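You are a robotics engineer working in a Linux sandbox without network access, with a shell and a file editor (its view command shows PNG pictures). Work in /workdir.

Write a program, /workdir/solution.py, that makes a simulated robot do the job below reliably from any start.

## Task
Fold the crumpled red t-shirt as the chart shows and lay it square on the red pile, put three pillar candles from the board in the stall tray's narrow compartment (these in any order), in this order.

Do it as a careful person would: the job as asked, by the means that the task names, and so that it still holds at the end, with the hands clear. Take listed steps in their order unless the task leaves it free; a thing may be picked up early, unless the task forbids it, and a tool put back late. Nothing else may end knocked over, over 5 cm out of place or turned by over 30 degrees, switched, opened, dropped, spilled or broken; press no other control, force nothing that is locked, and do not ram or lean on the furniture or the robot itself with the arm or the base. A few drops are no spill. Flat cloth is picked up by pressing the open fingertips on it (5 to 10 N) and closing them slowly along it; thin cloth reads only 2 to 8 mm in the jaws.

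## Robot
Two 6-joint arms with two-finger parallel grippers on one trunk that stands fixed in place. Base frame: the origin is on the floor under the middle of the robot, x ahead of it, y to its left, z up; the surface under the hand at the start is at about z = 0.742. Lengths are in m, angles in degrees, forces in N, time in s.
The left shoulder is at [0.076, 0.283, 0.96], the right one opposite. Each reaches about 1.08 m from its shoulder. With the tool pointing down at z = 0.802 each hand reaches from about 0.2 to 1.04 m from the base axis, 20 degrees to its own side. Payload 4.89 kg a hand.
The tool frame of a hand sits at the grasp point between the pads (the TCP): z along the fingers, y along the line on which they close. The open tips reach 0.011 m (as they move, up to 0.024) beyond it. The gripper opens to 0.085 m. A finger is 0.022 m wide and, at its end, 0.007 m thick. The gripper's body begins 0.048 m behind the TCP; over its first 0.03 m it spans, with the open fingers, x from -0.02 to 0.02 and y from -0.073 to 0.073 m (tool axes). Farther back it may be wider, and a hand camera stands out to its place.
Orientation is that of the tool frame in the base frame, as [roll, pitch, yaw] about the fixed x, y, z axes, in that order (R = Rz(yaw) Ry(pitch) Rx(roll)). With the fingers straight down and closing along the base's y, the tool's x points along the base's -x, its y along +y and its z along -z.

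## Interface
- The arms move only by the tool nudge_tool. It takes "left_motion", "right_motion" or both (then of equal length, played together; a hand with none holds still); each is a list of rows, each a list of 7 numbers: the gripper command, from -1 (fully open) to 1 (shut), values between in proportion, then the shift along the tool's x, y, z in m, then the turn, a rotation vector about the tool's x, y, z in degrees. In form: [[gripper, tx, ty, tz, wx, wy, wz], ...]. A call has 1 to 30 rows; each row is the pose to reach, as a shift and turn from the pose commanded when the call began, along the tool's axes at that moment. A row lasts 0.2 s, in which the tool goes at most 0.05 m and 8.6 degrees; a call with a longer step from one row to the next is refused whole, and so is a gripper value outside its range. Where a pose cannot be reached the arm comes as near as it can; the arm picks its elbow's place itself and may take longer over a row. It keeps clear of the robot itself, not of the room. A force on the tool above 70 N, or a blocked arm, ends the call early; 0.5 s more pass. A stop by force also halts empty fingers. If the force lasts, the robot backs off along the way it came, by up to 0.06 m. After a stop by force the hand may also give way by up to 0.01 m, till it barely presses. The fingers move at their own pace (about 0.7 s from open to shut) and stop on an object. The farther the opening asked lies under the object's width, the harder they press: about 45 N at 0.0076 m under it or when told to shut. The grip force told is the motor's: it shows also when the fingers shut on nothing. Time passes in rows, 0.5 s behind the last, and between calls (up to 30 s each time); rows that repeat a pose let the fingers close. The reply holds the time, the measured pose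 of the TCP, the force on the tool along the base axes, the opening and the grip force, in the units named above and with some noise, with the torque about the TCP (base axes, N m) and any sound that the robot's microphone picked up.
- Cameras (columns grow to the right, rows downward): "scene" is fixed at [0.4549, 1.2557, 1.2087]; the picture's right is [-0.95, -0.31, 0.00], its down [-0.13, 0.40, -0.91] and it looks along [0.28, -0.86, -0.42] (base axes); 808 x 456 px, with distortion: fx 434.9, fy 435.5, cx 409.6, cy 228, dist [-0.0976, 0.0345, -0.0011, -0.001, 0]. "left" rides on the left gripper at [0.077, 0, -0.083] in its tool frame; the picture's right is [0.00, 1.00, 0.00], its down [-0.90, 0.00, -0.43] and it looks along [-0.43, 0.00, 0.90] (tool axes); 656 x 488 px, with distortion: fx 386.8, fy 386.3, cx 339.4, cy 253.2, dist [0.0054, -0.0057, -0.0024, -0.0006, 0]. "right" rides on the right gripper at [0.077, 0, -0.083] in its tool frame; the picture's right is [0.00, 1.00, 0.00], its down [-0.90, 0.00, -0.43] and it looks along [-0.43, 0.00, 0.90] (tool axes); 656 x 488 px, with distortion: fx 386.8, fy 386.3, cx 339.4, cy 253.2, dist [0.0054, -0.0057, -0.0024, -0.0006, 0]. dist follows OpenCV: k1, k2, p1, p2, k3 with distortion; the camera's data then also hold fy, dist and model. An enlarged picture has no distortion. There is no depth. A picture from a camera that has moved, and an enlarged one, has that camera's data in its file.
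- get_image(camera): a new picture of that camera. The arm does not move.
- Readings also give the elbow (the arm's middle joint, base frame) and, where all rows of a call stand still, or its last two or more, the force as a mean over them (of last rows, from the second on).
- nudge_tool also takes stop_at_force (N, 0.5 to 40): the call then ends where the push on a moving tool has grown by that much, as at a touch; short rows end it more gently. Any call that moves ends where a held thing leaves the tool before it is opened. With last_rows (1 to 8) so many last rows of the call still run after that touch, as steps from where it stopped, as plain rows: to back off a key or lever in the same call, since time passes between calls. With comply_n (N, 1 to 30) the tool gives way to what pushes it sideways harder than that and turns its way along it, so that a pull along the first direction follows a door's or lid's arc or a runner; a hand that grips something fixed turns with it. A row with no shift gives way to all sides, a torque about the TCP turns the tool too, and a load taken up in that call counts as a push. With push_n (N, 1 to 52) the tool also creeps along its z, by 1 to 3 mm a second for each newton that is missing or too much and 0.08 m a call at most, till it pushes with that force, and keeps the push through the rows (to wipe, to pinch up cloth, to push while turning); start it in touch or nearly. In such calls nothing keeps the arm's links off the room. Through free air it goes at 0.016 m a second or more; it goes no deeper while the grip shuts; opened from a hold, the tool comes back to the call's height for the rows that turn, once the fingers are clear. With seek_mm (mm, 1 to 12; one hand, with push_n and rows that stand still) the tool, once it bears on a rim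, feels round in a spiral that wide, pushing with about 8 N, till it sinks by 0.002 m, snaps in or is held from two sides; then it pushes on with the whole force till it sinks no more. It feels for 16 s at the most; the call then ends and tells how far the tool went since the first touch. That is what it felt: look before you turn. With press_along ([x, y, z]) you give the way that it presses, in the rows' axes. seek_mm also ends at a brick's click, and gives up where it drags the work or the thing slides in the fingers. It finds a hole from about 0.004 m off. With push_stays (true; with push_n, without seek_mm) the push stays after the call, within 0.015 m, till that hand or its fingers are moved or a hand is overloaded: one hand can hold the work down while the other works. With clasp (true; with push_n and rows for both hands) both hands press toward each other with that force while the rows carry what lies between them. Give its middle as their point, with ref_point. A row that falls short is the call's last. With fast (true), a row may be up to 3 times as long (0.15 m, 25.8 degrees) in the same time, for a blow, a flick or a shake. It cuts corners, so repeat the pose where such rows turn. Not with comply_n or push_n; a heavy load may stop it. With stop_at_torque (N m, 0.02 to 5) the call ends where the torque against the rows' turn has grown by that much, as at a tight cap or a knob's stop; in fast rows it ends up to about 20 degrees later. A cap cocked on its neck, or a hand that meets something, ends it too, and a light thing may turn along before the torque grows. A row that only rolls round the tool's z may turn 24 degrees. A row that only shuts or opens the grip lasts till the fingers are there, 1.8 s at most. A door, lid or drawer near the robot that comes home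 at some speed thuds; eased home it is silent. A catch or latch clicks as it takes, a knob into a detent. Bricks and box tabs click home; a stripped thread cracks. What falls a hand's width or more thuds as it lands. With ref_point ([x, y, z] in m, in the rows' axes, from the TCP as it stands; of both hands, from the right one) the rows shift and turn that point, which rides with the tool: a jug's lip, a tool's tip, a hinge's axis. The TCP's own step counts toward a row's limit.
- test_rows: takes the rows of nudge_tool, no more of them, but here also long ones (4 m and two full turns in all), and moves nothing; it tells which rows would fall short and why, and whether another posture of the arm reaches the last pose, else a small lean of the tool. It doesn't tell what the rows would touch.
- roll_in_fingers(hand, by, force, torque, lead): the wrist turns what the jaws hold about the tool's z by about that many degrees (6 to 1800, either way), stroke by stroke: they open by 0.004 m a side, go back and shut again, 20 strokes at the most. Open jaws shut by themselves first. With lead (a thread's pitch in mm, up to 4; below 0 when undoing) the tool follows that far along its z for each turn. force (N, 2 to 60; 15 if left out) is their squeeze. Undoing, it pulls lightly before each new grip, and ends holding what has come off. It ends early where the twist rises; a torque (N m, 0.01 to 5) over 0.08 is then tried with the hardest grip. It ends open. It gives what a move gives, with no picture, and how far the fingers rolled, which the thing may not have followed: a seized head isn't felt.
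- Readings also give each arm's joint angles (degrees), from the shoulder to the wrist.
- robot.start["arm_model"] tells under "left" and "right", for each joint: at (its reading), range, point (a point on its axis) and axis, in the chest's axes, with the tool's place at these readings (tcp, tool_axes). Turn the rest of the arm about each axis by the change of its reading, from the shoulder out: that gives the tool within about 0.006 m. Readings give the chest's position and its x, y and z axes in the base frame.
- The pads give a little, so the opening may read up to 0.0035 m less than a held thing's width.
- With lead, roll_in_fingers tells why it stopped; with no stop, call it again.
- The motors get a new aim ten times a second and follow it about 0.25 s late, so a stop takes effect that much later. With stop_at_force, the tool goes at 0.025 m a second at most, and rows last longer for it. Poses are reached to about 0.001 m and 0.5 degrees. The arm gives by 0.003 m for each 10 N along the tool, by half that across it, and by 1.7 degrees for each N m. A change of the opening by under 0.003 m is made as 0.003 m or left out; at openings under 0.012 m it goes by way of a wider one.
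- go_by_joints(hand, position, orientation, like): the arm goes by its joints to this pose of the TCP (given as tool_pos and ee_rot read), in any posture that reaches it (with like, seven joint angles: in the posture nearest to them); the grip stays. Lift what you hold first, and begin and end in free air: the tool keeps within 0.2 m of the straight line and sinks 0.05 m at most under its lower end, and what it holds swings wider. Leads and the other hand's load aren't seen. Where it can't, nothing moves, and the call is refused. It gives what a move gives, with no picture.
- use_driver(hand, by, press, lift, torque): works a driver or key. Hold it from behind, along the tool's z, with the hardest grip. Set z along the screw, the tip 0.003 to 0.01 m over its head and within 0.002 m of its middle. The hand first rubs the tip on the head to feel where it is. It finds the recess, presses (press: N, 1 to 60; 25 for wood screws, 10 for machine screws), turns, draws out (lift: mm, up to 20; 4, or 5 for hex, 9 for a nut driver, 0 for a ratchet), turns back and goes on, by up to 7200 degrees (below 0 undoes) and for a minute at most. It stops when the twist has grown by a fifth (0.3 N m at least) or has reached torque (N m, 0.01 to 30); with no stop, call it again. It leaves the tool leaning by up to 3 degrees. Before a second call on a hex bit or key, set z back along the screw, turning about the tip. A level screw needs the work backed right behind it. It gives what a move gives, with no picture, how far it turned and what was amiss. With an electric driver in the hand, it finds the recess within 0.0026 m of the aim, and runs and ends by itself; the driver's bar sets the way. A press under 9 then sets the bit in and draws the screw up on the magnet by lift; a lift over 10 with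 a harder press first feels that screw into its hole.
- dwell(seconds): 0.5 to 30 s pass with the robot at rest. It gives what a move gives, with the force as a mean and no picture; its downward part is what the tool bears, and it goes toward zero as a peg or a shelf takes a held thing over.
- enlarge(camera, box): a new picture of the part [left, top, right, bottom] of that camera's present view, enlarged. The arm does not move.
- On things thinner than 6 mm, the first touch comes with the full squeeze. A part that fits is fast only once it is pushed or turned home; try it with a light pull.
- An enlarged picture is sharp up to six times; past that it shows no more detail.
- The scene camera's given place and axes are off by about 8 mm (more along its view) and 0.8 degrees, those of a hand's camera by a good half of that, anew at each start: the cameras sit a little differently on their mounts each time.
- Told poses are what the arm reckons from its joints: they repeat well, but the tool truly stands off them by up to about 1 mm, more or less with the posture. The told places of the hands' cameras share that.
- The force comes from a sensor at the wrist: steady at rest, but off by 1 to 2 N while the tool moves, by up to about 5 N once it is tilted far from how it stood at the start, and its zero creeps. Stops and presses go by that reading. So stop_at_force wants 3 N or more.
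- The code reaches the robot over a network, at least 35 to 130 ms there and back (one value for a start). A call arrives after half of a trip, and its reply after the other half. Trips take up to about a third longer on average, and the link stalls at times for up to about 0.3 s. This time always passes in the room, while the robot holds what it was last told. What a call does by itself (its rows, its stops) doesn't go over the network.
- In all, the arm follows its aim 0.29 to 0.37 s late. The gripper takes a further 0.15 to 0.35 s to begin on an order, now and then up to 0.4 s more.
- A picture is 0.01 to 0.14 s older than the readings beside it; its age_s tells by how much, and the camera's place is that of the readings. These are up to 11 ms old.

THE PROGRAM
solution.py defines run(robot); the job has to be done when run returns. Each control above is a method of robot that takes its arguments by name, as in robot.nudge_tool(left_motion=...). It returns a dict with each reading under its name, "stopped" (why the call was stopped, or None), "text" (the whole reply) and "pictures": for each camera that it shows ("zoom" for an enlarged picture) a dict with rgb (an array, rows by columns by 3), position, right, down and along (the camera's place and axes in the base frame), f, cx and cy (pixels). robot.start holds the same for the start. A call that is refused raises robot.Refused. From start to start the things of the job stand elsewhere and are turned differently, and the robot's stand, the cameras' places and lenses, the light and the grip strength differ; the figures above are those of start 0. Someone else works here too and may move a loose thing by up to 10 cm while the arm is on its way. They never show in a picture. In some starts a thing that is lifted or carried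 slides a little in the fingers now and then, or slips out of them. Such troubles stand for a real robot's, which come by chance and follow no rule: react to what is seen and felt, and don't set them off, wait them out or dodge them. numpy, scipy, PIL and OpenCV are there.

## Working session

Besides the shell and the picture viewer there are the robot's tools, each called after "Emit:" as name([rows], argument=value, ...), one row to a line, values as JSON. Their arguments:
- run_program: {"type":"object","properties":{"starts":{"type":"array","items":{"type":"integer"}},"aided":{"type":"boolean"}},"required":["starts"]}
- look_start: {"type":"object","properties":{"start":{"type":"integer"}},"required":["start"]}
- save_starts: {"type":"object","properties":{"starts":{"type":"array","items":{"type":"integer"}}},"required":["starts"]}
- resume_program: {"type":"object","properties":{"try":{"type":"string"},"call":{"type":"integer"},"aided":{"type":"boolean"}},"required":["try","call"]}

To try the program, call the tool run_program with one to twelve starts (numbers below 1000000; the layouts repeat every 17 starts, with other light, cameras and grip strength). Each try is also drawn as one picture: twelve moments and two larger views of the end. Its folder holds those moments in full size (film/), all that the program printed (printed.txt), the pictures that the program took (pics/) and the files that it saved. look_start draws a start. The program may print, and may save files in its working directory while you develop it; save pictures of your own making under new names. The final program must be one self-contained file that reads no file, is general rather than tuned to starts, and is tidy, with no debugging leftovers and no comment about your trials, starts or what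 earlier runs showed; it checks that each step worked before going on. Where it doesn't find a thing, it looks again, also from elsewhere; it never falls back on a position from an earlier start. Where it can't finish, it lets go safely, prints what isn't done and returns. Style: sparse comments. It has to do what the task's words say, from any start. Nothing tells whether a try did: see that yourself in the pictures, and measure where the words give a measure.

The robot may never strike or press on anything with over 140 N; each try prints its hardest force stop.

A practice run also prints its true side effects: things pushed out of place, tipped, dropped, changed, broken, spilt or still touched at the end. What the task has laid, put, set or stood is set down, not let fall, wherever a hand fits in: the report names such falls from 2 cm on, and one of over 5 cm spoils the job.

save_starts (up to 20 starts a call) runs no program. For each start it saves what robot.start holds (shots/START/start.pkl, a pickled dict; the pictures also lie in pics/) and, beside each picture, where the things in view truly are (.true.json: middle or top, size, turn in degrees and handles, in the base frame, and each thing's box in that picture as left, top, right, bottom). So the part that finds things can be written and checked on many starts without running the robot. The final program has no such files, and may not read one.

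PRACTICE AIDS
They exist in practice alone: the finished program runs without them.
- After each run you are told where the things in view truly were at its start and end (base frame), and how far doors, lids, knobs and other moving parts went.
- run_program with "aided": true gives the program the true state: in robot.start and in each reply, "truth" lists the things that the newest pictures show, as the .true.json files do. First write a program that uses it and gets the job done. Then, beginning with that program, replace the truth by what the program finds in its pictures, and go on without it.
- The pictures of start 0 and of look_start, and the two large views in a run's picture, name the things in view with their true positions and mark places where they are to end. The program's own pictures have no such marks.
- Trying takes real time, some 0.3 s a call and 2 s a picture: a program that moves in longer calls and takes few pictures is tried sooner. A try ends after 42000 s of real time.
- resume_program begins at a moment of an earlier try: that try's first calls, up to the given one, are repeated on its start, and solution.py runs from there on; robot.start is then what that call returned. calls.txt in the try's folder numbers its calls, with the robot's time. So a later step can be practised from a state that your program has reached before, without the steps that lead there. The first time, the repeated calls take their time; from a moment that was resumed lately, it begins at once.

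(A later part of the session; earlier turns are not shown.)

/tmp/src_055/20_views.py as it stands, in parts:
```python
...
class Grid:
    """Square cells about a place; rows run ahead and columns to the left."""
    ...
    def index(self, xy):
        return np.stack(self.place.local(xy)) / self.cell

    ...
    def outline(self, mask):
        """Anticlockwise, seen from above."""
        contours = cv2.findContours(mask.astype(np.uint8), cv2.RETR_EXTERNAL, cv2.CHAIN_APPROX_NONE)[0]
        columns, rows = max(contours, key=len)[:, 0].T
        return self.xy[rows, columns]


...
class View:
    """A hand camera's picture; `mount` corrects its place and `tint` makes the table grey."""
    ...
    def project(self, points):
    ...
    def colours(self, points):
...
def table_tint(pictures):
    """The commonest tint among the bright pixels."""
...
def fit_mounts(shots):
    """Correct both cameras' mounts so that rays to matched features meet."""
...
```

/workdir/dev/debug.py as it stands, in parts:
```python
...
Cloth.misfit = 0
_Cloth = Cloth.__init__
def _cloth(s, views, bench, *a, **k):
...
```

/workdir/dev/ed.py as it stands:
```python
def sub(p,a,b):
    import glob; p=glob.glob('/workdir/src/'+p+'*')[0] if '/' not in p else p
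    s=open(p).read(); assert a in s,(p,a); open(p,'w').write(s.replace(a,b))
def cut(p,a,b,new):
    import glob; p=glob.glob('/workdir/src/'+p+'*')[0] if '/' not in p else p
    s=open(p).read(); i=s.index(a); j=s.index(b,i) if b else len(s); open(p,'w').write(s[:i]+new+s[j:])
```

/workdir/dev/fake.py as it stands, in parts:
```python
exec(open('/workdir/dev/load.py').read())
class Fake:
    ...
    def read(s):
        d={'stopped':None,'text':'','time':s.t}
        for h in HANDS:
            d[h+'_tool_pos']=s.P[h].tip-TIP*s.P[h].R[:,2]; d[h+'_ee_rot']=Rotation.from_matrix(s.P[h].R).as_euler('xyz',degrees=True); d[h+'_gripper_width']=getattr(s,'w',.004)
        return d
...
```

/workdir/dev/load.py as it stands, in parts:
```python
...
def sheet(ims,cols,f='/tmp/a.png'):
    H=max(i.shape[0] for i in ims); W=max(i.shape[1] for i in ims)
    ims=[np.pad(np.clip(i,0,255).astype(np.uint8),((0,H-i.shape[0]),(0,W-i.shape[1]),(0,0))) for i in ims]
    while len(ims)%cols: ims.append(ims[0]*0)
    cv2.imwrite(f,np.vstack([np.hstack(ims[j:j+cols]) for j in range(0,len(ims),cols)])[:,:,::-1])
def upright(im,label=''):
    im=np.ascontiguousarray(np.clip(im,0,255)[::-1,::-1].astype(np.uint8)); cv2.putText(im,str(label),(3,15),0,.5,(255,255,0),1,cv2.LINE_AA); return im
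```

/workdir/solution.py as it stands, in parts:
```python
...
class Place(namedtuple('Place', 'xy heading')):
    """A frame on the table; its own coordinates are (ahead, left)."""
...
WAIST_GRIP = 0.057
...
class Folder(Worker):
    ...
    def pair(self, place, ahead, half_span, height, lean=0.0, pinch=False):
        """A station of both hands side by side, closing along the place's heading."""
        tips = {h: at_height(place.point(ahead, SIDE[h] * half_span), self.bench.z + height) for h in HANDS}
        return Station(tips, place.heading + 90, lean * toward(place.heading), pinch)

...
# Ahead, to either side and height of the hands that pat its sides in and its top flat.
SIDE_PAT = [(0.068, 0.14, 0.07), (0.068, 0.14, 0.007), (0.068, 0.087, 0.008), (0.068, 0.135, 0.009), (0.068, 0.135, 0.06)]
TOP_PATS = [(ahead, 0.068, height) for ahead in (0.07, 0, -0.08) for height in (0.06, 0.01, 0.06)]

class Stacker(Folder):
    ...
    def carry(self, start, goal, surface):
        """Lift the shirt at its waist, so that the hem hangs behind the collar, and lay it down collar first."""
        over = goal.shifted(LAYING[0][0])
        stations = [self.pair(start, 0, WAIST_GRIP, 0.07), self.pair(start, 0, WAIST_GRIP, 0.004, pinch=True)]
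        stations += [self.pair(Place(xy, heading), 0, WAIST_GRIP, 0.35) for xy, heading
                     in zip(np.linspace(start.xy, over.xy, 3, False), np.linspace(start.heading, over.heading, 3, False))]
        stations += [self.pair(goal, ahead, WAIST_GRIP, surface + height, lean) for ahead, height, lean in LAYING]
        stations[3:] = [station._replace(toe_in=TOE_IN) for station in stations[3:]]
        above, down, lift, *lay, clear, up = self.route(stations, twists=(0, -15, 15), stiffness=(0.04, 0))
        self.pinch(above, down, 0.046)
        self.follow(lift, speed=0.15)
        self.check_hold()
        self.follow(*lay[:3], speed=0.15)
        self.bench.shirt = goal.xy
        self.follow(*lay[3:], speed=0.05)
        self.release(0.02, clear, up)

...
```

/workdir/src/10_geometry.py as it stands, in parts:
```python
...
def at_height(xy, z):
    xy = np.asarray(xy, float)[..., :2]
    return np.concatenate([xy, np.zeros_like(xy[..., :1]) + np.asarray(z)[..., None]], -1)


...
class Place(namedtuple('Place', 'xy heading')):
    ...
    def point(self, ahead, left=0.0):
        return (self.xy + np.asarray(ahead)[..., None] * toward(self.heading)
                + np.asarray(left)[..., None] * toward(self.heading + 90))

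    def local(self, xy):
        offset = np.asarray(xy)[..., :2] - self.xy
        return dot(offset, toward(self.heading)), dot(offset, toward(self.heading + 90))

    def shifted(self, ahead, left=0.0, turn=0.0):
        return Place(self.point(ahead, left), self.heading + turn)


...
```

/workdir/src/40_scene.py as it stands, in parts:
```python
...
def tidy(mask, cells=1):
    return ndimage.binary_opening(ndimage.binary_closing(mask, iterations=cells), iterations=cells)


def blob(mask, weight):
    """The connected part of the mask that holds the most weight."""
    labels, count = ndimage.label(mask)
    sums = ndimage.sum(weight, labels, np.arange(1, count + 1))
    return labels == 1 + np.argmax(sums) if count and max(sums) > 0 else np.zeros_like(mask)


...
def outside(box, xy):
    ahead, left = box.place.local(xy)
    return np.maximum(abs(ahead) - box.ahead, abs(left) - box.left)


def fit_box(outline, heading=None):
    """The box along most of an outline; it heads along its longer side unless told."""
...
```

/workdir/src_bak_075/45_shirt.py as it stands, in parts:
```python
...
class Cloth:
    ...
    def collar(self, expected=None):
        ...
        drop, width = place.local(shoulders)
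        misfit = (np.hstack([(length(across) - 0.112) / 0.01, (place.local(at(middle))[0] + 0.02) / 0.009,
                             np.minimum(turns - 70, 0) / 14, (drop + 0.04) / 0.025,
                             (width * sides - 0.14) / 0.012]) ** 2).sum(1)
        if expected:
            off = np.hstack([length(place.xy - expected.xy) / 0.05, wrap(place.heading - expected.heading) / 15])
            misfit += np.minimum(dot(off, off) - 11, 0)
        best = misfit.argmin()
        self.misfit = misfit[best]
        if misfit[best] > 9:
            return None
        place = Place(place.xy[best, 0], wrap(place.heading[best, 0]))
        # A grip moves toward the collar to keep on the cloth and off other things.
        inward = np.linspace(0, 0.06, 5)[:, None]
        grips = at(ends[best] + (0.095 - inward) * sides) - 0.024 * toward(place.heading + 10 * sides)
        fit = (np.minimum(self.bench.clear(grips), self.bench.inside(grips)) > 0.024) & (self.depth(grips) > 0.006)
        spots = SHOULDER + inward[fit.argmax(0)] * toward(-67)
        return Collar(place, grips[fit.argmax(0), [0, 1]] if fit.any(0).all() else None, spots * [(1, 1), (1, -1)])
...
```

```bash
cd /workdir && grep -n "PATIENCE\|check_time\|least in\|step=0.045\|0.207" src/*.py; python3 - <<'E'
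exec(open('dev/ed.py').read())
sub('45',"        self.misfit = misfit[best]\n","")
E
sed -i 's/^_Cloth = Cloth.__init__/Cloth.misfit = 0\n_Cloth = Cloth.__init__/' dev/debug.py
sed -i "s/d={'stopped':None,'text':''}/d={'stopped':None,'text':'','time':s.t}/" dev/fake.py
cat > dev/unused.py <<'E'
import ast,re,collections
src=open('/workdir/solution.py').read(); T=ast.parse(src)
use=collections.Counter()
for n in ast.walk(T):
    if isinstance(n,ast.Name) and isinstance(n.ctx,ast.Load): use[n.id]+=1
    if isinstance(n,ast.Attribute) and isinstance(n.ctx,ast.Load): use[n.attr]+=1
for n in ast.walk(T):
    names=[]
    if isinstance(n,(ast.FunctionDef,ast.ClassDef)): names=[n.name]
    if isinstance(n,ast.Name) and isinstance(n.ctx,ast.Store): names=[n.id]
    if isinstance(n,ast.Attribute) and isinstance(n.ctx,ast.Store): names=[n.attr]
    if isinstance(n,ast.alias): names=[n.asname or n.name]
    for x in names:
        if not use[x] and x not in('_','__init__','run'): print('unused',x,n.lineno)
    if isinstance(n,ast.FunctionDef):
        loads={m.id for m in ast.walk(n) if isinstance(m,ast.Name) and isinstance(m.ctx,ast.Load)}
        for m in ast.walk(n):
            x=m.id if isinstance(m,ast.Name) and isinstance(m.ctx,ast.Store) else m.arg if isinstance(m,ast.arg) else None
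            if x and x not in loads and x not in('_','self'): print('local',n.name,x)
print(len(src.split('\n')),'lines, longest',max(map(len,src.split('\n'))))
E
cat src/*.py > solution.py; python3 dev/unused.py; awk 'length>120{print FILENAME":"FNR}' src/*.py
(for g in "0 1 2" "8 3 4" "5 6 7" "9 10 11" "12 13" "14 15 16"; do python3 /tmp/t3.py $g > "/tmp/t3_$g.txt" 2>&1 & done; wait); cat /tmp/t3_*.txt | cut -c1-220
```

```text
src/45_shirt.py:30:def patch(back, front, half_width, step=0.045):
src/45_shirt.py:136:                        abs(2 * box.left - 0.207) - 0.022, abs(2 * box.ahead - 0.248) - 0.018,
src/80_folding.py:5:PATIENCE = 2400  # seconds for the shirt
src/80_folding.py:32:        for least in (FIRM_PINCH, FIRM_PINCH, FIRM_PINCH / 2):
src/80_folding.py:55:    def check_time(self):
src/80_folding.py:56:        if self.arms.reading['time'] > PATIENCE:
src/80_folding.py:234:                self.check_time()
src/85_stacking.py:106:        self.check_time()
1786 lines, longest 122
src/85_stacking.py:10
src/85_stacking.py:49
0 cost 27.2 ([0.97, 0.31], -12) -1 | high -1 24.3 [-0.01  0.  ] 7 top 0.18    FAIL high1 the arms found no way ['tuck', 'route', 'best_route', 'best_route']
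| high 1 26.6 [ 0.01 -0.04] 7 top 0.00 
   SLACK -0.021 [(array([0.91, 0.33, 0.79]), array([   3.27,    0.74,    0.09,   -0.  ,    0.  , -156.09]), np.float64(0.01782177826003084)), (array([0.53, 0.37, 0.79]), array([ 57.32,   0.68,  -0.05,  41.91, -22.33,  39
1 cost 3.4 ([0.88, 0.03], 1) 1 | high -1 3.4 [ 0.   -0.06] -4 top 0.41 | high 1 3.5 [0.   0.03] -3 top 0.41 
2 cost 6.5 ([1.02, -0.2], -7) -1 | high -1 4.7 [-0.   -0.06] -6 top 0.41 | high 1 5.8 [ 0. -0.] -6 top 0.41 
12 cost 2.0 ([0.84, -0.02], -4) 1 | high -1 1.4 [-0.05  0.02] -6 top 0.41 | high 1 1.4 [-0.05  0.05] -13 top 0.41 
13 cost 3.6 ([0.88, 0.05], 1) 1 | high -1 3.6 [-0.05  0.02] 7 top 0.41 | high 1 4.0 [-0.04  0.07] 6 top 0.41 
14 cost 5.2 ([0.97, -0.03], -7) -1 | high -1 4.6 [ 0.   -0.12] -24 top 0.41 | high 1 5.5 [-0.    0.06] 1 top 0.41 
15 cost 5.3 ([1.02, -0.19], -10) -1 | high -1 3.0 [ 0.01 -0.06] -8 top 0.41 | high 1 4.0 [ 0. -0.] -7 top 0.41 
16 cost 3.8 ([0.84, -0.0], 0) -1 | high -1 3.5 [-0.03  0.01] 11 top 0.41 | high 1 3.4 [-0.04  0.07] 13 top 0.41 
5 cost 4.8 ([0.87, -0.15], -43) -1 | high -1 4.2 [ 0.01 -0.05] -6 top 0.41 | high 1 5.2 [-0. -0.] -8 top 0.41 
6 cost 4.4 ([0.88, -0.01], -32) -1 | high -1 4.0 [ 0.01 -0.06] 4 top 0.41 | high 1 4.3 [ 0.01 -0.01] 3 top 0.41 
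7 cost 3.4 ([0.86, 0.02], 3) 1 | high -1 3.5 [-0.05  0.  ] 6 top 0.41 | high 1 4.1 [-0.03  0.04] 6 top 0.41 
8 cost 23.2 ([0.87, 0.36], -12) -1    SLACK -0.012 [(array([0.8 , 0.49, 1.15]), array([15.98,  0.63,  0.45,  0.  ,  0.  ,  7.34]), np.float64(0.03413056126955205)), (array([0.4 , 0.43, 1.15]), array([  44.02,    0.74,   
| high -1 21.2 [-0.01  0.02] 20 top 0.41    FAIL high1 the arms found no way ['tuck', 'route', 'best_route', 'best_route']
| high 1 13.6 [-0.03  0.06] 19 top 0.00 
3 cost 4.2 ([0.87, 0.1], 9) -1 | high -1 3.3 [-0.05 -0.05] -10 top 0.41 | high 1 3.4 [-0.05 -0.  ] -12 top 0.41 
4 cost 3.6 ([0.87, 0.01], -18) 1 | high -1 3.5 [-0.01 -0.01] 3 top 0.41 | high 1 3.7 [0.   0.02] -3 top 0.41 
9 cost 4.4 ([0.99, -0.25], -12) -1 | high -1 2.7 [ 0.01 -0.03] -2 top 0.41 | high 1 3.1 [ 0. -0.] -7 top 0.41 
10 cost 4.8 ([0.9, -0.14], -37) -1 | high -1 3.8 [ 0.02 -0.07] -10 top 0.41 | high 1 4.9 [ 0.01 -0.03] -13 top 0.41 
11 cost 4.8 ([0.94, -0.03], -16) -1 | high -1 4.4 [ 0.01 -0.09] -9 top 0.41 | high 1 5.1 [-0.01  0.06] 1 top 0.41 
```

```bash
cd /workdir && python3 - <<'E'
exec(open('dev/ed.py').read())
sub('85',"SIDE_PAT = [(0.068, 0.14, 0.07), (0.068, 0.14, 0.007), (0.068, 0.087, 0.008), (0.068, 0.135, 0.009), (0.068, 0.135, 0.06)]",
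"SIDE_PAT = [(0.068, 0.14, 0.07), (0.068, 0.14, 0.007), (0.068, 0.087, 0.008),\n            (0.068, 0.135, 0.009), (0.068, 0.135, 0.06)]")
sub('85',"""        stations += [self.pair(Place(xy, heading), 0, WAIST_GRIP, 0.35) for xy, heading
                     in zip(np.linspace(start.xy, over.xy, 3, False), np.linspace(start.heading, over.heading, 3, False))]
""","""        way = map(Place, np.linspace(start.xy, over.xy, 3, False), np.linspace(start.heading, over.heading, 3, False))
        stations += [self.pair(place, 0, WAIST_GRIP, 0.35) for place in way]
""")
E
cat src/*.py > solution.py; python3 dev/unused.py; python3 /tmp/t3.py 12; rm -rf src_bak_076; cp -r src src_bak_076; md5sum solution.py
```

```text
1787 lines, longest 119
12 cost 2.0 ([0.84, -0.02], -4) 1 | high -1 1.4 [-0.05  0.02] -6 top 0.41 | high 1 1.4 [-0.05  0.05] -13 top 0.41 
dba33e8ac20e512afb6710b5ba08a60c  solution.py
```

Emit:
run_program(starts=[300,301,302,303,304,305,306,307,308,309,310,311], aided=false)

```text
start 300: the program ran to its end; ended at 1060 s after 359 calls; force stops 0; side effects: none; picture: runs/076_start300/film.png
truly, at the start (base frame, m): red t-shirt middle [0.82, -0.363, 0.771], its own corners (two of the hem, then the upper outer ends) [[0.768, -0.425, 0.749], [0.753, -0.252, 0.75], [0.868, -0.312, 0.749], [0.825, -0.387, 0.749]], the middle of its top edge [0.87, -0.31, 0.75], 19% lying open; pillar candle middle [0.521, -0.157, 0.791], turned 6.0 degrees; stall tray's narrow compartment top [0.656, 0.408, 0.75], turned -99.0 degrees; pillar candle middle [0.529, -0.228, 0.791], turned 6.0 degrees; pillar candle middle [0.536, -0.3, 0.791], turned 6.0 degrees; plastic tray middle [0.797, -0.367, 0.762], turned -111.0 degrees; board middle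 [0.53, -0.238, 0.749], turned 6.0 degrees
truly, at the end (base frame, m): red t-shirt middle [0.821, 0.38, 0.804], its own corners (two of the hem, then the upper outer ends) [[0.955, 0.442, 0.803], [0.946, 0.323, 0.8], [0.866, 0.406, 0.797], [0.892, 0.358, 0.797]], the middle of its top edge [0.925, 0.346, 0.803], 28% lying open; pillar candle middle [0.667, 0.48, 0.788], turned 96.0 degrees; pillar candle middle [0.651, 0.407, 0.788], turned -17.0 degrees; pillar candle middle [0.638, 0.334, 0.788], turned 73.0 degrees; folded red t-shirt middle [0.824, 0.372, 0.781], turned -100.0 degrees; stall tray middle [0.794, 0.378, 0.755], turned -101.0 degrees; folded red t-shirt middle [0.834, 0.374, 0.76], turned -102.0 degrees
The shirt lies folded on the pile and three candles stand in the narrow compartment.

start 301: the program ran to its end; ended at 392 s after 140 calls; force stops 0; side effects: none; picture: runs/076_start301/film.png
truly, at the start (base frame, m): red t-shirt middle [0.735, -0.347, 0.764], its own corners (two of the hem, then the upper outer ends) [[0.695, -0.417, 0.743], [0.648, -0.251, 0.743], [0.772, -0.288, 0.742], [0.744, -0.369, 0.742]], the middle of its top edge [0.774, -0.286, 0.743], 19% lying open; pillar candle middle [0.435, -0.25, 0.784], turned 76.0 degrees; stall tray's narrow compartment top [0.468, 0.497, 0.743], turned -106.0 degrees; pillar candle middle [0.366, -0.233, 0.784], turned 76.0 degrees; pillar candle middle [0.296, -0.215, 0.784], turned 76.0 degrees; board middle [0.375, -0.235, 0.742], turned 76.0 degrees; plastic tray middle [0.713, -0.355, 0.755], turned -101.0 degrees
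truly, at the end (base frame, m): red t-shirt middle [0.63, 0.454, 0.799], its own corners (two of the hem, then the upper outer ends) [[0.76, 0.465, 0.792], [0.738, 0.367, 0.796], [0.688, 0.489, 0.799], [0.664, 0.402, 0.804]], the middle of its top edge [0.737, 0.426, 0.802], 25% lying open; pillar candle middle [0.489, 0.569, 0.781], turned 146.0 degrees; stall tray's narrow compartment top [0.468, 0.497, 0.743], turned -106.0 degrees; pillar candle middle [0.469, 0.497, 0.781], turned 168.0 degrees; pillar candle middle [0.451, 0.426, 0.781], turned 147.0 degrees; folded red t-shirt middle [0.637, 0.449, 0.774], turned -105.0 degrees; stall tray middle [0.607, 0.458, 0.748], turned -106.0 degrees; folded red t-shirt middle [0.643, 0.446, 0.754], turned -106.0 degrees
The shirt lies folded on the pile and three candles stand in the narrow compartment.

start 302: the program ran to its end; ended at 1047 s after 349 calls; force stops 0; side effects: none; picture: runs/076_start302/film.png
truly, at the start (base frame, m): red t-shirt middle [0.799, -0.321, 0.763], its own corners (two of the hem, then the upper outer ends) [[0.777, -0.399, 0.742], [0.693, -0.248, 0.742], [0.822, -0.256, 0.741], [0.813, -0.341, 0.741]], the middle of its top edge [0.823, -0.253, 0.742], 19% lying open; pillar candle middle [0.506, -0.338, 0.783], turned 178.0 degrees; stall tray's narrow compartment top [0.41, 0.364, 0.742], turned -70.0 degrees; pillar candle middle [0.509, -0.266, 0.783], turned 178.0 degrees; pillar candle middle [0.512, -0.194, 0.783], turned 178.0 degrees; board middle [0.51, -0.256, 0.741], turned 178.0 degrees; plastic tray middle [0.78, -0.335, 0.754], turned -88.0 degrees
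truly, at the end (base frame, m): red t-shirt middle [0.568, 0.414, 0.796], its own corners (two of the hem, then the upper outer ends) [[0.665, 0.512, 0.793], [0.704, 0.419, 0.793], [0.608, 0.437, 0.797], [0.602, 0.447, 0.815]], the middle of its top edge [0.675, 0.447, 0.797], 27% lying open; pillar candle middle [0.385, 0.432, 0.78], turned 177.0 degrees; pillar candle middle [0.408, 0.36, 0.78], turned -159.0 degrees; pillar candle middle [0.432, 0.293, 0.78], turned -70.0 degrees; folded red t-shirt middle [0.576, 0.417, 0.773], turned -71.0 degrees; stall tray middle [0.546, 0.407, 0.747], turned -71.0 degrees; folded red t-shirt middle [0.583, 0.425, 0.752], turned -72.0 degrees
The shirt lies folded on the pile and three candles stand in the narrow compartment.

start 303: the program ran to its end; ended at 845 s after 305 calls; force stops 0; side effects: none; picture: runs/076_start303/film.png
truly, at the start (base frame, m): red t-shirt middle [0.975, -0.415, 0.774], its own corners (two of the hem, then the upper outer ends) [[0.953, -0.493, 0.753], [0.868, -0.343, 0.753], [0.997, -0.349, 0.752], [0.989, -0.435, 0.752]], the middle of its top edge [0.999, -0.346, 0.753], 19% lying open; pillar candle middle [0.671, -0.314, 0.794], turned 173.0 degrees; stall tray's narrow compartment top [0.644, 0.449, 0.753], turned -110.0 degrees; pillar candle middle [0.663, -0.385, 0.794], turned 173.0 degrees; pillar candle middle [0.679, -0.242, 0.794], turned 173.0 degrees; board middle [0.672, -0.304, 0.752], turned 173.0 degrees
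truly, at the end (base frame, m): red t-shirt middle [0.796, 0.383, 0.807], its own corners (two of the hem, then the upper outer ends) [[0.93, 0.372, 0.803], [0.896, 0.264, 0.801], [0.859, 0.374, 0.801], [0.809, 0.336, 0.81]], the middle of its top edge [0.89, 0.342, 0.811], 27% lying open; pillar candle middle [0.671, 0.517, 0.791], turned 174.0 degrees; pillar candle middle [0.644, 0.449, 0.791], turned -51.0 degrees; pillar candle middle [0.616, 0.378, 0.791], turned 173.0 degrees; folded red t-shirt middle [0.806, 0.384, 0.784], turned -111.0 degrees; stall tray middle [0.777, 0.395, 0.758], turned -112.0 degrees; folded red t-shirt middle [0.812, 0.379, 0.764], turned -112.0 degrees
The shirt lies folded on the pile and three candles stand in the narrow compartment.

start 304: the program ran to its end; ended at 829 s after 264 calls; force stops 0; side effects: none; picture: runs/076_start304/film.png
truly, at the start (base frame, m): red t-shirt middle [1.001, -0.58, 0.757], its own corners (two of the hem, then the upper outer ends) [[0.966, -0.653, 0.735], [0.908, -0.491, 0.736], [1.034, -0.519, 0.735], [1.011, -0.602, 0.735]], the middle of its top edge [1.036, -0.517, 0.736], 19% lying open; pillar candle middle [0.705, -0.519, 0.777], turned -168.0 degrees; stall tray's narrow compartment top [0.712, 0.231, 0.736], turned -110.0 degrees; pillar candle middle [0.691, -0.448, 0.777], turned -168.0 degrees; pillar candle middle [0.676, -0.378, 0.777], turned -168.0 degrees; board middle [0.689, -0.438, 0.735], turned -168.0 degrees; stall tray middle [0.847, 0.182, 0.741], turned -110.0 degrees; folded red t-shirt middle [0.877, 0.171, 0.767], turned -109.0 degrees; folded red t-shirt middle [0.882, 0.163, 0.746], turned -111.0 degrees
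truly, at the end (base frame, m): red t-shirt middle [0.872, 0.169, 0.79], its own corners (two of the hem, then the upper outer ends) [[1.014, 0.19, 0.789], [0.972, 0.084, 0.791], [0.932, 0.158, 0.782], [0.888, 0.112, 0.792]], the middle of its top edge [0.968, 0.126, 0.786], 27% lying open; pillar candle middle [0.734, 0.301, 0.774], turned -56.0 degrees; pillar candle middle [0.71, 0.229, 0.774], turned -33.0 degrees; pillar candle middle [0.685, 0.16, 0.774], turned -102.0 degrees; folded red t-shirt middle [0.876, 0.171, 0.767], turned -109.0 degrees; stall tray middle [0.847, 0.182, 0.741], turned -110.0 degrees; folded red t-shirt middle [0.882, 0.163, 0.746], turned -111.0 degrees
The shirt lies folded on the pile and three candles stand in the narrow compartment.

start 305: the program ran to its end; ended at 471 s after 163 calls; force stops 0; side effects: none; picture: runs/076_start305/film.png
truly, at the start (base frame, m): red t-shirt middle [0.899, -0.335, 0.759], its own corners (two of the hem, then the upper outer ends) [[0.882, -0.414, 0.738], [0.788, -0.269, 0.738], [0.918, -0.268, 0.738], [0.915, -0.354, 0.737]], the middle of its top edge [0.919, -0.265, 0.738], 19% lying open; pillar candle middle [0.599, -0.455, 0.779], turned 7.0 degrees; stall tray's narrow compartment top [0.336, 0.35, 0.738], turned -70.0 degrees; pillar candle middle [0.59, -0.384, 0.779], turned 7.0 degrees; pillar candle middle [0.581, -0.312, 0.779], turned 7.0 degrees; board middle [0.592, -0.394, 0.737], turned 7.0 degrees
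truly, at the end (base frame, m): red t-shirt middle [0.486, 0.405, 0.792], its own corners (two of the hem, then the upper outer ends) [[0.583, 0.514, 0.791], [0.63, 0.41, 0.792], [0.51, 0.442, 0.785], [0.552, 0.379, 0.795]], the middle of its top edge [0.587, 0.447, 0.793], 27% lying open; pillar candle middle [0.305, 0.413, 0.776], turned 75.0 degrees; stall tray's narrow compartment top [0.333, 0.346, 0.738], turned -70.0 degrees; pillar candle middle [0.331, 0.344, 0.776], turned 30.0 degrees; pillar candle middle [0.356, 0.276, 0.776], turned 119.0 degrees; folded red t-shirt middle [0.497, 0.406, 0.77], turned -69.0 degrees; stall tray middle [0.468, 0.396, 0.744], turned -70.0 degrees; folded red t-shirt middle [0.505, 0.416, 0.749], turned -71.0 degrees
The shirt lies folded on the pile and three candles stand in the narrow compartment.

start 306: the program ran to its end; ended at 625 s after 205 calls; force stops 0; side effects: none; picture: runs/076_start306/film.png
truly, at the start (base frame, m): red t-shirt middle [0.846, -0.015, 0.759], its own corners (two of the hem, then the upper outer ends) [[0.81, -0.088, 0.738], [0.754, 0.076, 0.738], [0.88, 0.046, 0.737], [0.856, -0.037, 0.737]], the middle of its top edge [0.882, 0.048, 0.738], 19% lying open; pillar candle middle [0.541, 0.056, 0.779], turned -43.0 degrees; stall tray's narrow compartment top [0.689, 0.737, 0.738], turned -102.0 degrees; pillar candle middle [0.59, 0.109, 0.779], turned -43.0 degrees; pillar candle middle [0.639, 0.161, 0.779], turned -43.0 degrees; board middle [0.583, 0.101, 0.737], turned -43.0 degrees
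truly, at the end (base frame, m): red t-shirt middle [0.846, 0.695, 0.793], its own corners (two of the hem, then the upper outer ends) [[0.966, 0.674, 0.794], [0.966, 0.634, 0.796], [0.91, 0.72, 0.796], [0.899, 0.646, 0.805]], the middle of its top edge [0.953, 0.669, 0.803], 26% lying open; pillar candle middle [0.705, 0.81, 0.776], turned 92.0 degrees; pillar candle middle [0.688, 0.737, 0.776], turned -20.0 degrees; pillar candle middle [0.672, 0.664, 0.776], turned 24.0 degrees; folded red t-shirt middle [0.86, 0.7, 0.769], turned -102.0 degrees; stall tray middle [0.83, 0.707, 0.743], turned -102.0 degrees; folded red t-shirt middle [0.869, 0.701, 0.748], turned -103.0 degrees
The shirt lies folded on the pile and three candles stand in the narrow compartment.

start 307: the program ran to its end; ended at 745 s after 268 calls; force stops 0; side effects: none; picture: runs/076_start307/film.png
truly, at the start (base frame, m): red t-shirt middle [0.905, -0.288, 0.771], its own corners (two of the hem, then the upper outer ends) [[0.886, -0.367, 0.75], [0.795, -0.22, 0.75], [0.925, -0.222, 0.75], [0.92, -0.308, 0.75]], the middle of its top edge [0.926, -0.219, 0.75], 19% lying open; pillar candle middle [0.529, -0.227, 0.791], turned 27.0 degrees; stall tray's narrow compartment top [0.476, 0.395, 0.751], turned -85.0 degrees; pillar candle middle [0.562, -0.291, 0.791], turned 27.0 degrees; pillar candle middle [0.595, -0.355, 0.791], turned 27.0 degrees; board middle [0.566, -0.3, 0.749], turned 27.0 degrees; folded red t-shirt middle [0.65, 0.409, 0.782], turned -85.0 degrees; folded red t-shirt middle [0.66, 0.415, 0.761], turned -86.0 degrees; stall tray middle [0.619, 0.407, 0.756], turned -85.0 degrees
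truly, at the end (base frame, m): red t-shirt middle [0.64, 0.41, 0.803], its own corners (two of the hem, then the upper outer ends) [[0.765, 0.464, 0.796], [0.772, 0.366, 0.802], [0.685, 0.45, 0.808], [0.709, 0.392, 0.798]], the middle of its top edge [0.752, 0.408, 0.802], 27% lying open; pillar candle middle [0.471, 0.47, 0.788], turned 95.0 degrees; pillar candle middle [0.474, 0.397, 0.788], turned 5.0 degrees; pillar candle middle [0.479, 0.323, 0.788], turned 117.0 degrees; folded red t-shirt middle [0.649, 0.405, 0.782], turned -86.0 degrees; stall tray middle [0.618, 0.403, 0.756], turned -87.0 degrees; folded red t-shirt middle [0.657, 0.408, 0.761], turned -88.0 degrees
The shirt lies folded on the pile and three candles stand in the narrow compartment.

start 308: the program ran to its end; ended at 513 s after 203 calls; force stops 0; side effects: none; picture: runs/076_start308/film.png
truly, at the start (base frame, m): red t-shirt middle [1.002, -0.556, 0.773], its own corners (two of the hem, then the upper outer ends) [[0.974, -0.632, 0.751], [0.901, -0.475, 0.751], [1.03, -0.492, 0.751], [1.014, -0.577, 0.751]], the middle of its top edge [1.031, -0.49, 0.752], 19% lying open; pillar candle middle [0.642, -0.544, 0.792], turned 157.0 degrees; stall tray's narrow compartment top [0.738, 0.235, 0.752], turned -102.0 degrees; pillar candle middle [0.699, -0.412, 0.792], turned 157.0 degrees; pillar candle middle [0.67, -0.478, 0.792], turned 157.0 degrees; board middle [0.674, -0.469, 0.75], turned 157.0 degrees
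truly, at the end (base frame, m): red t-shirt middle [0.904, 0.2, 0.805], its own corners (two of the hem, then the upper outer ends) [[1.032, 0.204, 0.802], [1.025, 0.117, 0.81], [0.946, 0.206, 0.81], [0.972, 0.172, 0.807]], the middle of its top edge [1.008, 0.179, 0.805], 28% lying open; pillar candle middle [0.755, 0.307, 0.789], turned -93.0 degrees; stall tray's narrow compartment top [0.738, 0.234, 0.752], turned -102.0 degrees; pillar candle middle [0.722, 0.163, 0.789], turned -166.0 degrees; pillar candle middle [0.736, 0.233, 0.789], turned 157.0 degrees; folded red t-shirt middle [0.909, 0.196, 0.783], turned -102.0 degrees; stall tray middle [0.878, 0.203, 0.757], turned -102.0 degrees; folded red t-shirt middle [0.916, 0.197, 0.762], turned -103.0 degrees
The shirt lies folded on the pile and three candles stand in the narrow compartment.

start 309: the program ran to its end; ended at 424 s after 159 calls; force stops 0; side effects: none; picture: runs/076_start309/film.png
truly, at the start (base frame, m): red t-shirt middle [0.814, -0.25, 0.762], its own corners (two of the hem, then the upper outer ends) [[0.799, -0.33, 0.74], [0.701, -0.188, 0.74], [0.83, -0.183, 0.74], [0.83, -0.269, 0.74]], the middle of its top edge [0.832, -0.18, 0.741], 19% lying open; pillar candle middle [0.458, -0.192, 0.781], turned 88.0 degrees; stall tray's narrow compartment top [0.419, 0.458, 0.741], turned -89.0 degrees; pillar candle middle [0.53, -0.194, 0.781], turned 88.0 degrees; pillar candle middle [0.386, -0.19, 0.781], turned 88.0 degrees; plastic tray middle [0.796, -0.266, 0.753], turned -82.0 degrees; board middle [0.468, -0.192, 0.739], turned 88.0 degrees
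truly, at the end (base frame, m): red t-shirt middle [0.589, 0.454, 0.794], its own corners (two of the hem, then the upper outer ends) [[0.713, 0.507, 0.794], [0.715, 0.37, 0.784], [0.64, 0.496, 0.801], [0.648, 0.422, 0.787]], the middle of its top edge [0.699, 0.447, 0.79], 27% lying open; pillar candle middle [0.42, 0.532, 0.778], turned 88.0 degrees; stall tray's narrow compartment top [0.42, 0.458, 0.741], turned -90.0 degrees; pillar candle middle [0.421, 0.456, 0.778], turned 178.0 degrees; pillar candle middle [0.419, 0.384, 0.778], turned 178.0 degrees; folded red t-shirt middle [0.595, 0.456, 0.772], turned -90.0 degrees; folded red t-shirt middle [0.601, 0.458, 0.751], turned -91.0 degrees; stall tray middle [0.564, 0.457, 0.746], turned -90.0 degrees
The shirt lies folded on the pile and three candles stand in the narrow compartment.

start 310: the program ran to its end; ended at 932 s after 316 calls; force stops 0; side effects: none; picture: runs/076_start310/film.png
truly, at the start (base frame, m): red t-shirt middle [0.774, -0.27, 0.76], its own corners (two of the hem, then the upper outer ends) [[0.757, -0.349, 0.739], [0.664, -0.204, 0.739], [0.793, -0.203, 0.739], [0.789, -0.289, 0.739]], the middle of its top edge [0.794, -0.201, 0.739], 19% lying open; pillar candle middle [0.454, -0.189, 0.78], turned 118.0 degrees; stall tray's narrow compartment top [0.548, 0.491, 0.74], turned -109.0 degrees; pillar candle middle [0.518, -0.155, 0.78], turned 118.0 degrees; pillar candle middle [0.391, -0.223, 0.78], turned 118.0 degrees; plastic tray middle [0.756, -0.285, 0.752], turned -84.0 degrees; board middle [0.463, -0.184, 0.738], turned 118.0 degrees
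truly, at the end (base frame, m): red t-shirt middle [0.707, 0.427, 0.793], its own corners (two of the hem, then the upper outer ends) [[0.843, 0.435, 0.789], [0.808, 0.334, 0.79], [0.777, 0.451, 0.797], [0.755, 0.417, 0.787]], the middle of its top edge [0.814, 0.385, 0.793], 26% lying open; pillar candle middle [0.573, 0.558, 0.777], turned 95.0 degrees; pillar candle middle [0.548, 0.487, 0.777], turned 164.0 degrees; pillar candle middle [0.523, 0.418, 0.777], turned -175.0 degrees; folded red t-shirt middle [0.714, 0.429, 0.771], turned -110.0 degrees; stall tray middle [0.685, 0.44, 0.745], turned -110.0 degrees; folded red t-shirt middle [0.719, 0.421, 0.75], turned -111.0 degrees
The shirt lies folded on the pile and three candles stand in the narrow compartment.

start 311: the program ran to its end; ended at 1053 s after 352 calls; force stops 0; side effects: none; picture: runs/076_start311/film.png
truly, at the start (base frame, m): red t-shirt middle [0.721, -0.372, 0.766], its own corners (two of the hem, then the upper outer ends) [[0.654, -0.418, 0.745], [0.685, -0.248, 0.745], [0.78, -0.336, 0.744], [0.719, -0.396, 0.744]], the middle of its top edge [0.783, -0.335, 0.745], 19% lying open; pillar candle middle [0.501, -0.076, 0.786], turned 95.0 degrees; stall tray's narrow compartment top [0.993, 0.524, 0.745], turned -141.0 degrees; pillar candle middle [0.573, -0.07, 0.786], turned 95.0 degrees; pillar candle middle [0.429, -0.083, 0.786], turned 95.0 degrees; plastic tray middle [0.697, -0.37, 0.757], turned -127.0 degrees; board middle [0.511, -0.075, 0.744], turned 95.0 degrees
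truly, at the end (base frame, m): red t-shirt middle [1.091, 0.391, 0.8], its own corners (two of the hem, then the upper outer ends) [[1.213, 0.31, 0.801], [1.132, 0.263, 0.796], [1.144, 0.343, 0.798], [1.083, 0.345, 0.814]], the middle of its top edge [1.151, 0.305, 0.802], 27% lying open; pillar candle middle [1.052, 0.571, 0.783], turned -130.0 degrees; stall tray's narrow compartment top [0.991, 0.525, 0.745], turned -142.0 degrees; pillar candle middle [0.989, 0.526, 0.783], turned 95.0 degrees; pillar candle middle [0.932, 0.48, 0.783], turned 141.0 degrees; tealight leaflet middle [0.553, -0.827, 1.252], turned -133.0 degrees; folded red t-shirt middle [1.098, 0.387, 0.776], turned -141.0 degrees; stall tray middle [1.079, 0.411, 0.75], turned -142.0 degrees
The shirt lies folded on the pile and three candles stand in the narrow compartment.
```

```bash
cd /workdir; ls runs/076_start300 runs/076_start300/film; ls runs/076_start300/pics | tail -8; head -c 900 runs/076_start300/calls.txt; echo; tail -3 runs/076_start300/calls.txt | cut -c1-300; cat "$(ls runs/076_start300/pics/*.json | tail -1)" | head -c 900; echo; cat runs/076_start300/printed.txt; grep -il "left the tool\|thud" runs/076_*/calls.txt
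```

```text
runs/076_start300:
calls.txt
film
film.png
pics
printed.txt
solution.py

runs/076_start300/film:
00_0s.png
01_55s.png
02_81s.png
03_122s.png
04_168s.png
05_254s.png
06_322s.png
07_448s.png
08_555s.png
09_768s.png
10_907s.png
11_1060s.png
398_right.json
398_right.png
400_left.json
400_left.png
408_left.json
408_left.png
410_left.json
410_left.png
1 2.5 s nudge_tool
2 2.6 s get_image
3 2.7 s get_image
4 4.5 s nudge_tool
5 4.6 s get_image
6 4.7 s get_image
7 7.4 s nudge_tool
8 7.5 s get_image
9 7.6 s get_image
10 12.1 s nudge_tool
11 12.2 s get_image
12 12.3 s get_image
13 17.9 s nudge_tool
14 19.7 s nudge_tool
15 22.0 s nudge_tool
16 23.5 s nudge_tool
17 25.6 s nudge_tool
18 34.0 s nudge_tool
19 34.0 s get_image
20 49.2 s nudge_tool
21 49.3 s get_image
22 54.6 s nudge_tool
23 57.9 s nudge_tool
24 59.2 s nudge_tool
25 60.9 s nudge_tool
26 68.5 s nudge_tool
27 74.6 s nudge_tool
28 79.0 s nudge_tool
29 79.0 s get_image
30 80.6 s nudge_tool
31 80.7 s get_image
32 83.7 s nudge_tool
33 87.1 s nudge_tool
34 88.4 s nudge_tool
35 90.1 s nudge_tool
36 94.6 s nudge_tool
37 101.0 s nudge_tool
38 107.1 s nudge_tool
39 110.5 s nudge_tool
40 113.6 s nudge_tool
41 113.7 s get_image
42 115.0 s nudge_tool
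43 115.1 s get_image
44 122.5 s nudge_tool

357 1058.2 s get_image
358 1059.7 s nudge_tool
359 1059.8 s get_image
{"position": [0.6516, 0.4068, 1.2435], "right": [0.0229, 0.9997, 0.0007], "down": [0.9798, -0.0226, 0.1986], "along": [0.1986, -0.0039, -0.9801], "f": 386.8, "cx": 339.4, "cy": 253.2, "fy": 386.3, "dist": [0.0054, -0.0057, -0.0024, -0.0006, 0], "model": "radial", "age_s": 0.026}
The shirt lies folded on the pile and three candles stand in the narrow compartment.
```

View /workdir/runs/076_start300/film.png

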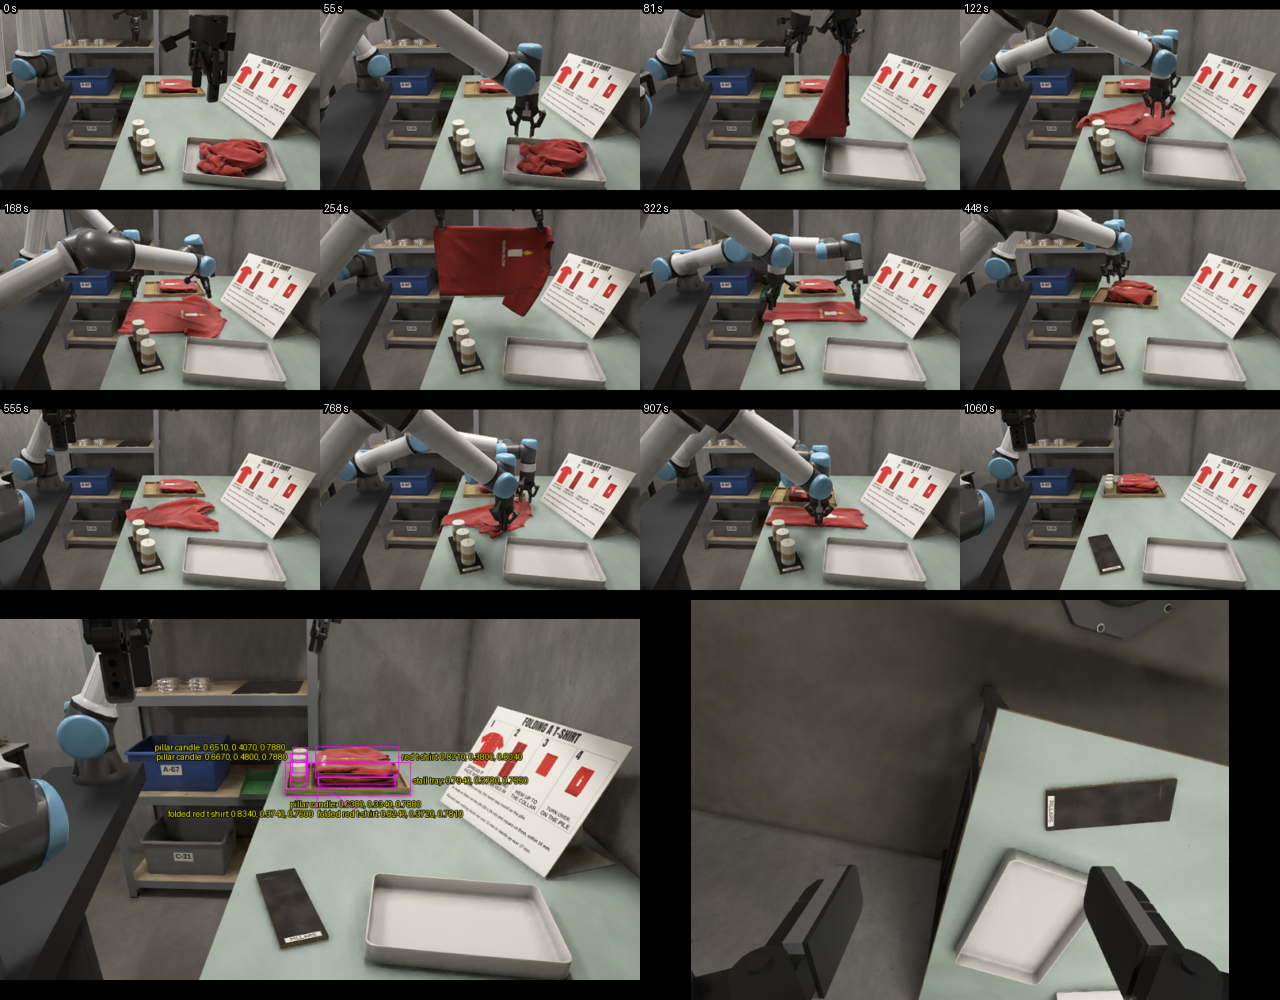

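```bash
cd /workdir && ls runs/076_start300/pics | head -24 | tr '\n' ' '; cat > dev/final.py <<'E'
exec(open('/workdir/dev/load.py').read())
def load(f):
    p=json.load(open(f)); p={k:(np.array(v) if isinstance(v,list) else v) for k,v in p.items()}; p['rgb']=cv2.imread(f[:-5]+'.png')[:,:,::-1].copy(); return f[:-5].split('_')[-1],p
def shots(run):
    return [load(f) for f in sorted(glob.glob(run+'/pics/*.json')) if 'scene' not in f and not os.path.basename(f).startswith('000')]
def cams(S):
    return fit_mounts(S[:8]),{h:table_tint([p for k,p in S[:8] if k==h]) for h in HANDS}
def measure(tag,piles):
    ims=[]
    for k,(x,y,z,turn,sx,sy,sz) in piles.items():
        S=shots(f'/workdir/runs/{tag}_start{k}'); M,T=cams(S); h,p=S[-2]; v=View(p,M[h],T[h])
        pile=Place(np.array([x,y]),turn+90); g=Grid(pile.shifted(-.04),.2,.15,.001); pts=at_height(g.xy,z+.0105+.018)
        im=cv2.remap(v.rgb,v.project(pts).astype(np.float32),None,cv2.INTER_CUBIC); red=v.colours(pts).red
        m=ndimage.binary_fill_holes(blob(tidy(red,2),red)); o=g.outline(m); e=fit_box(o,pile.heading); a,l=pile.local(o); ea,el=e.place.local(o)
        r=lambda x:np.round(1000*np.array(x)).astype(int)
        print(k,'body',r([2*e.ahead,2*e.left]),'overall',r([np.ptp(ea),np.ptp(el)]),'turn %.1f'%(e.place.heading-pile.heading),'past pile edges far/near/left/right',r([a.max()-.122,-a.min()-.122,l.max()-.1075,-l.min()-.1075]),'out of body',r(outside(e,o).max()),'true middle off',r(pile.local(np.array([sx,sy]))),'over pile',r(sz-z-.0105))
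        q=g.index(pile.point(np.array([-.122,.122]),np.array([-.1075,.1075]))).astype(int); cv2.rectangle(im,(q[1,0],q[0,0]),(q[1,1],q[0,1]),(0,255,0),1)
        ims.append(upright(im,k))
    sheet(ims,6)
E
cat > /tmp/f76.py <<'E'
exec(open('/workdir/dev/final.py').read())
measure('076',{300:(.824,.372,.781,-100,.821,.38,.804),301:(.637,.449,.774,-105,.63,.454,.799),302:(.576,.417,.773,-71,.568,.414,.796),303:(.806,.384,.784,-111,.796,.383,.807),304:(.876,.171,.767,-109,.872,.169,.79),305:(.497,.406,.77,-69,.486,.405,.792),306:(.86,.7,.769,-102,.846,.695,.793),307:(.649,.405,.782,-86,.64,.41,.803),308:(.909,.196,.783,-102,.904,.2,.805),309:(.595,.456,.772,-90,.589,.454,.794),310:(.714,.429,.771,-110,.707,.427,.793),311:(1.098,.387,.776,-141,1.091,.391,.8)})
E
echo; python3 /tmp/f76.py
```

```text
000_left.json 000_left.png 000_right.json 000_right.png 000_scene.json 000_scene.png 002_left.json 002_left.png 003_right.json 003_right.png 005_left.json 005_left.png 006_right.json 006_right.png 009_left.json 009_left.png 010_right.json 010_right.png 012_left.json 012_left.png 013_right.json 013_right.png 023_right.json 023_right.png 
300 body [238 204] overall [252 229] turn 3.5 past pile edges far/near/left/right [ 1  5 14  0] out of body 14 true middle off [-4  7] over pile 13
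301 body [235 195] overall [252 205] turn 2.5 past pile edges far/near/left/right [ 4  4  0 -8] out of body 13 true middle off [-8  3] over pile 15
302 body [235 205] overall [245 214] turn 0.9 past pile edges far/near/left/right [-3  4  1 -1] out of body 7 true middle off [-9  0] over pile 13
303 body [241 200] overall [253 213] turn 0.2 past pile edges far/near/left/right [ 2  7 -8  7] out of body 10 true middle off [-9 -5] over pile 13
304 body [240 197] overall [251 209] turn -1.0 past pile edges far/near/left/right [ 0  6 -9  4] out of body 9 true middle off [-3 -3] over pile 13
305 body [237 203] overall [254 212] turn 0.6 past pile edges far/near/left/right [ 2  8 -1 -1] out of body 15 true middle off [-11   3] over pile 12
306 body [239 198] overall [250 211] turn 1.1 past pile edges far/near/left/right [ -6  12 -12   8] out of body 8 true middle off [-13  -8] over pile 14
307 body [234 202] overall [245 222] turn 1.2 past pile edges far/near/left/right [-7  7  6  2] out of body 11 true middle off [-9  6] over pile 11
308 body [239 206] overall [256 225] turn -0.5 past pile edges far/near/left/right [ 7  5 10  0] out of body 15 true middle off [-6  3] over pile 12
309 body [235 201] overall [242 219] turn 1.6 past pile edges far/near/left/right [-5  3 -1  4] out of body 10 true middle off [-6 -2] over pile 12
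310 body [237 195] overall [253 211] turn -1.5 past pile edges far/near/left/right [ 4  3 -8  4] out of body 14 true middle off [-6 -4] over pile 12
311 body [240 209] overall [259 230] turn -2.1 past pile edges far/near/left/right [ 9  7 -4 19] out of body 16 true middle off [-8 -3] over pile 14
```

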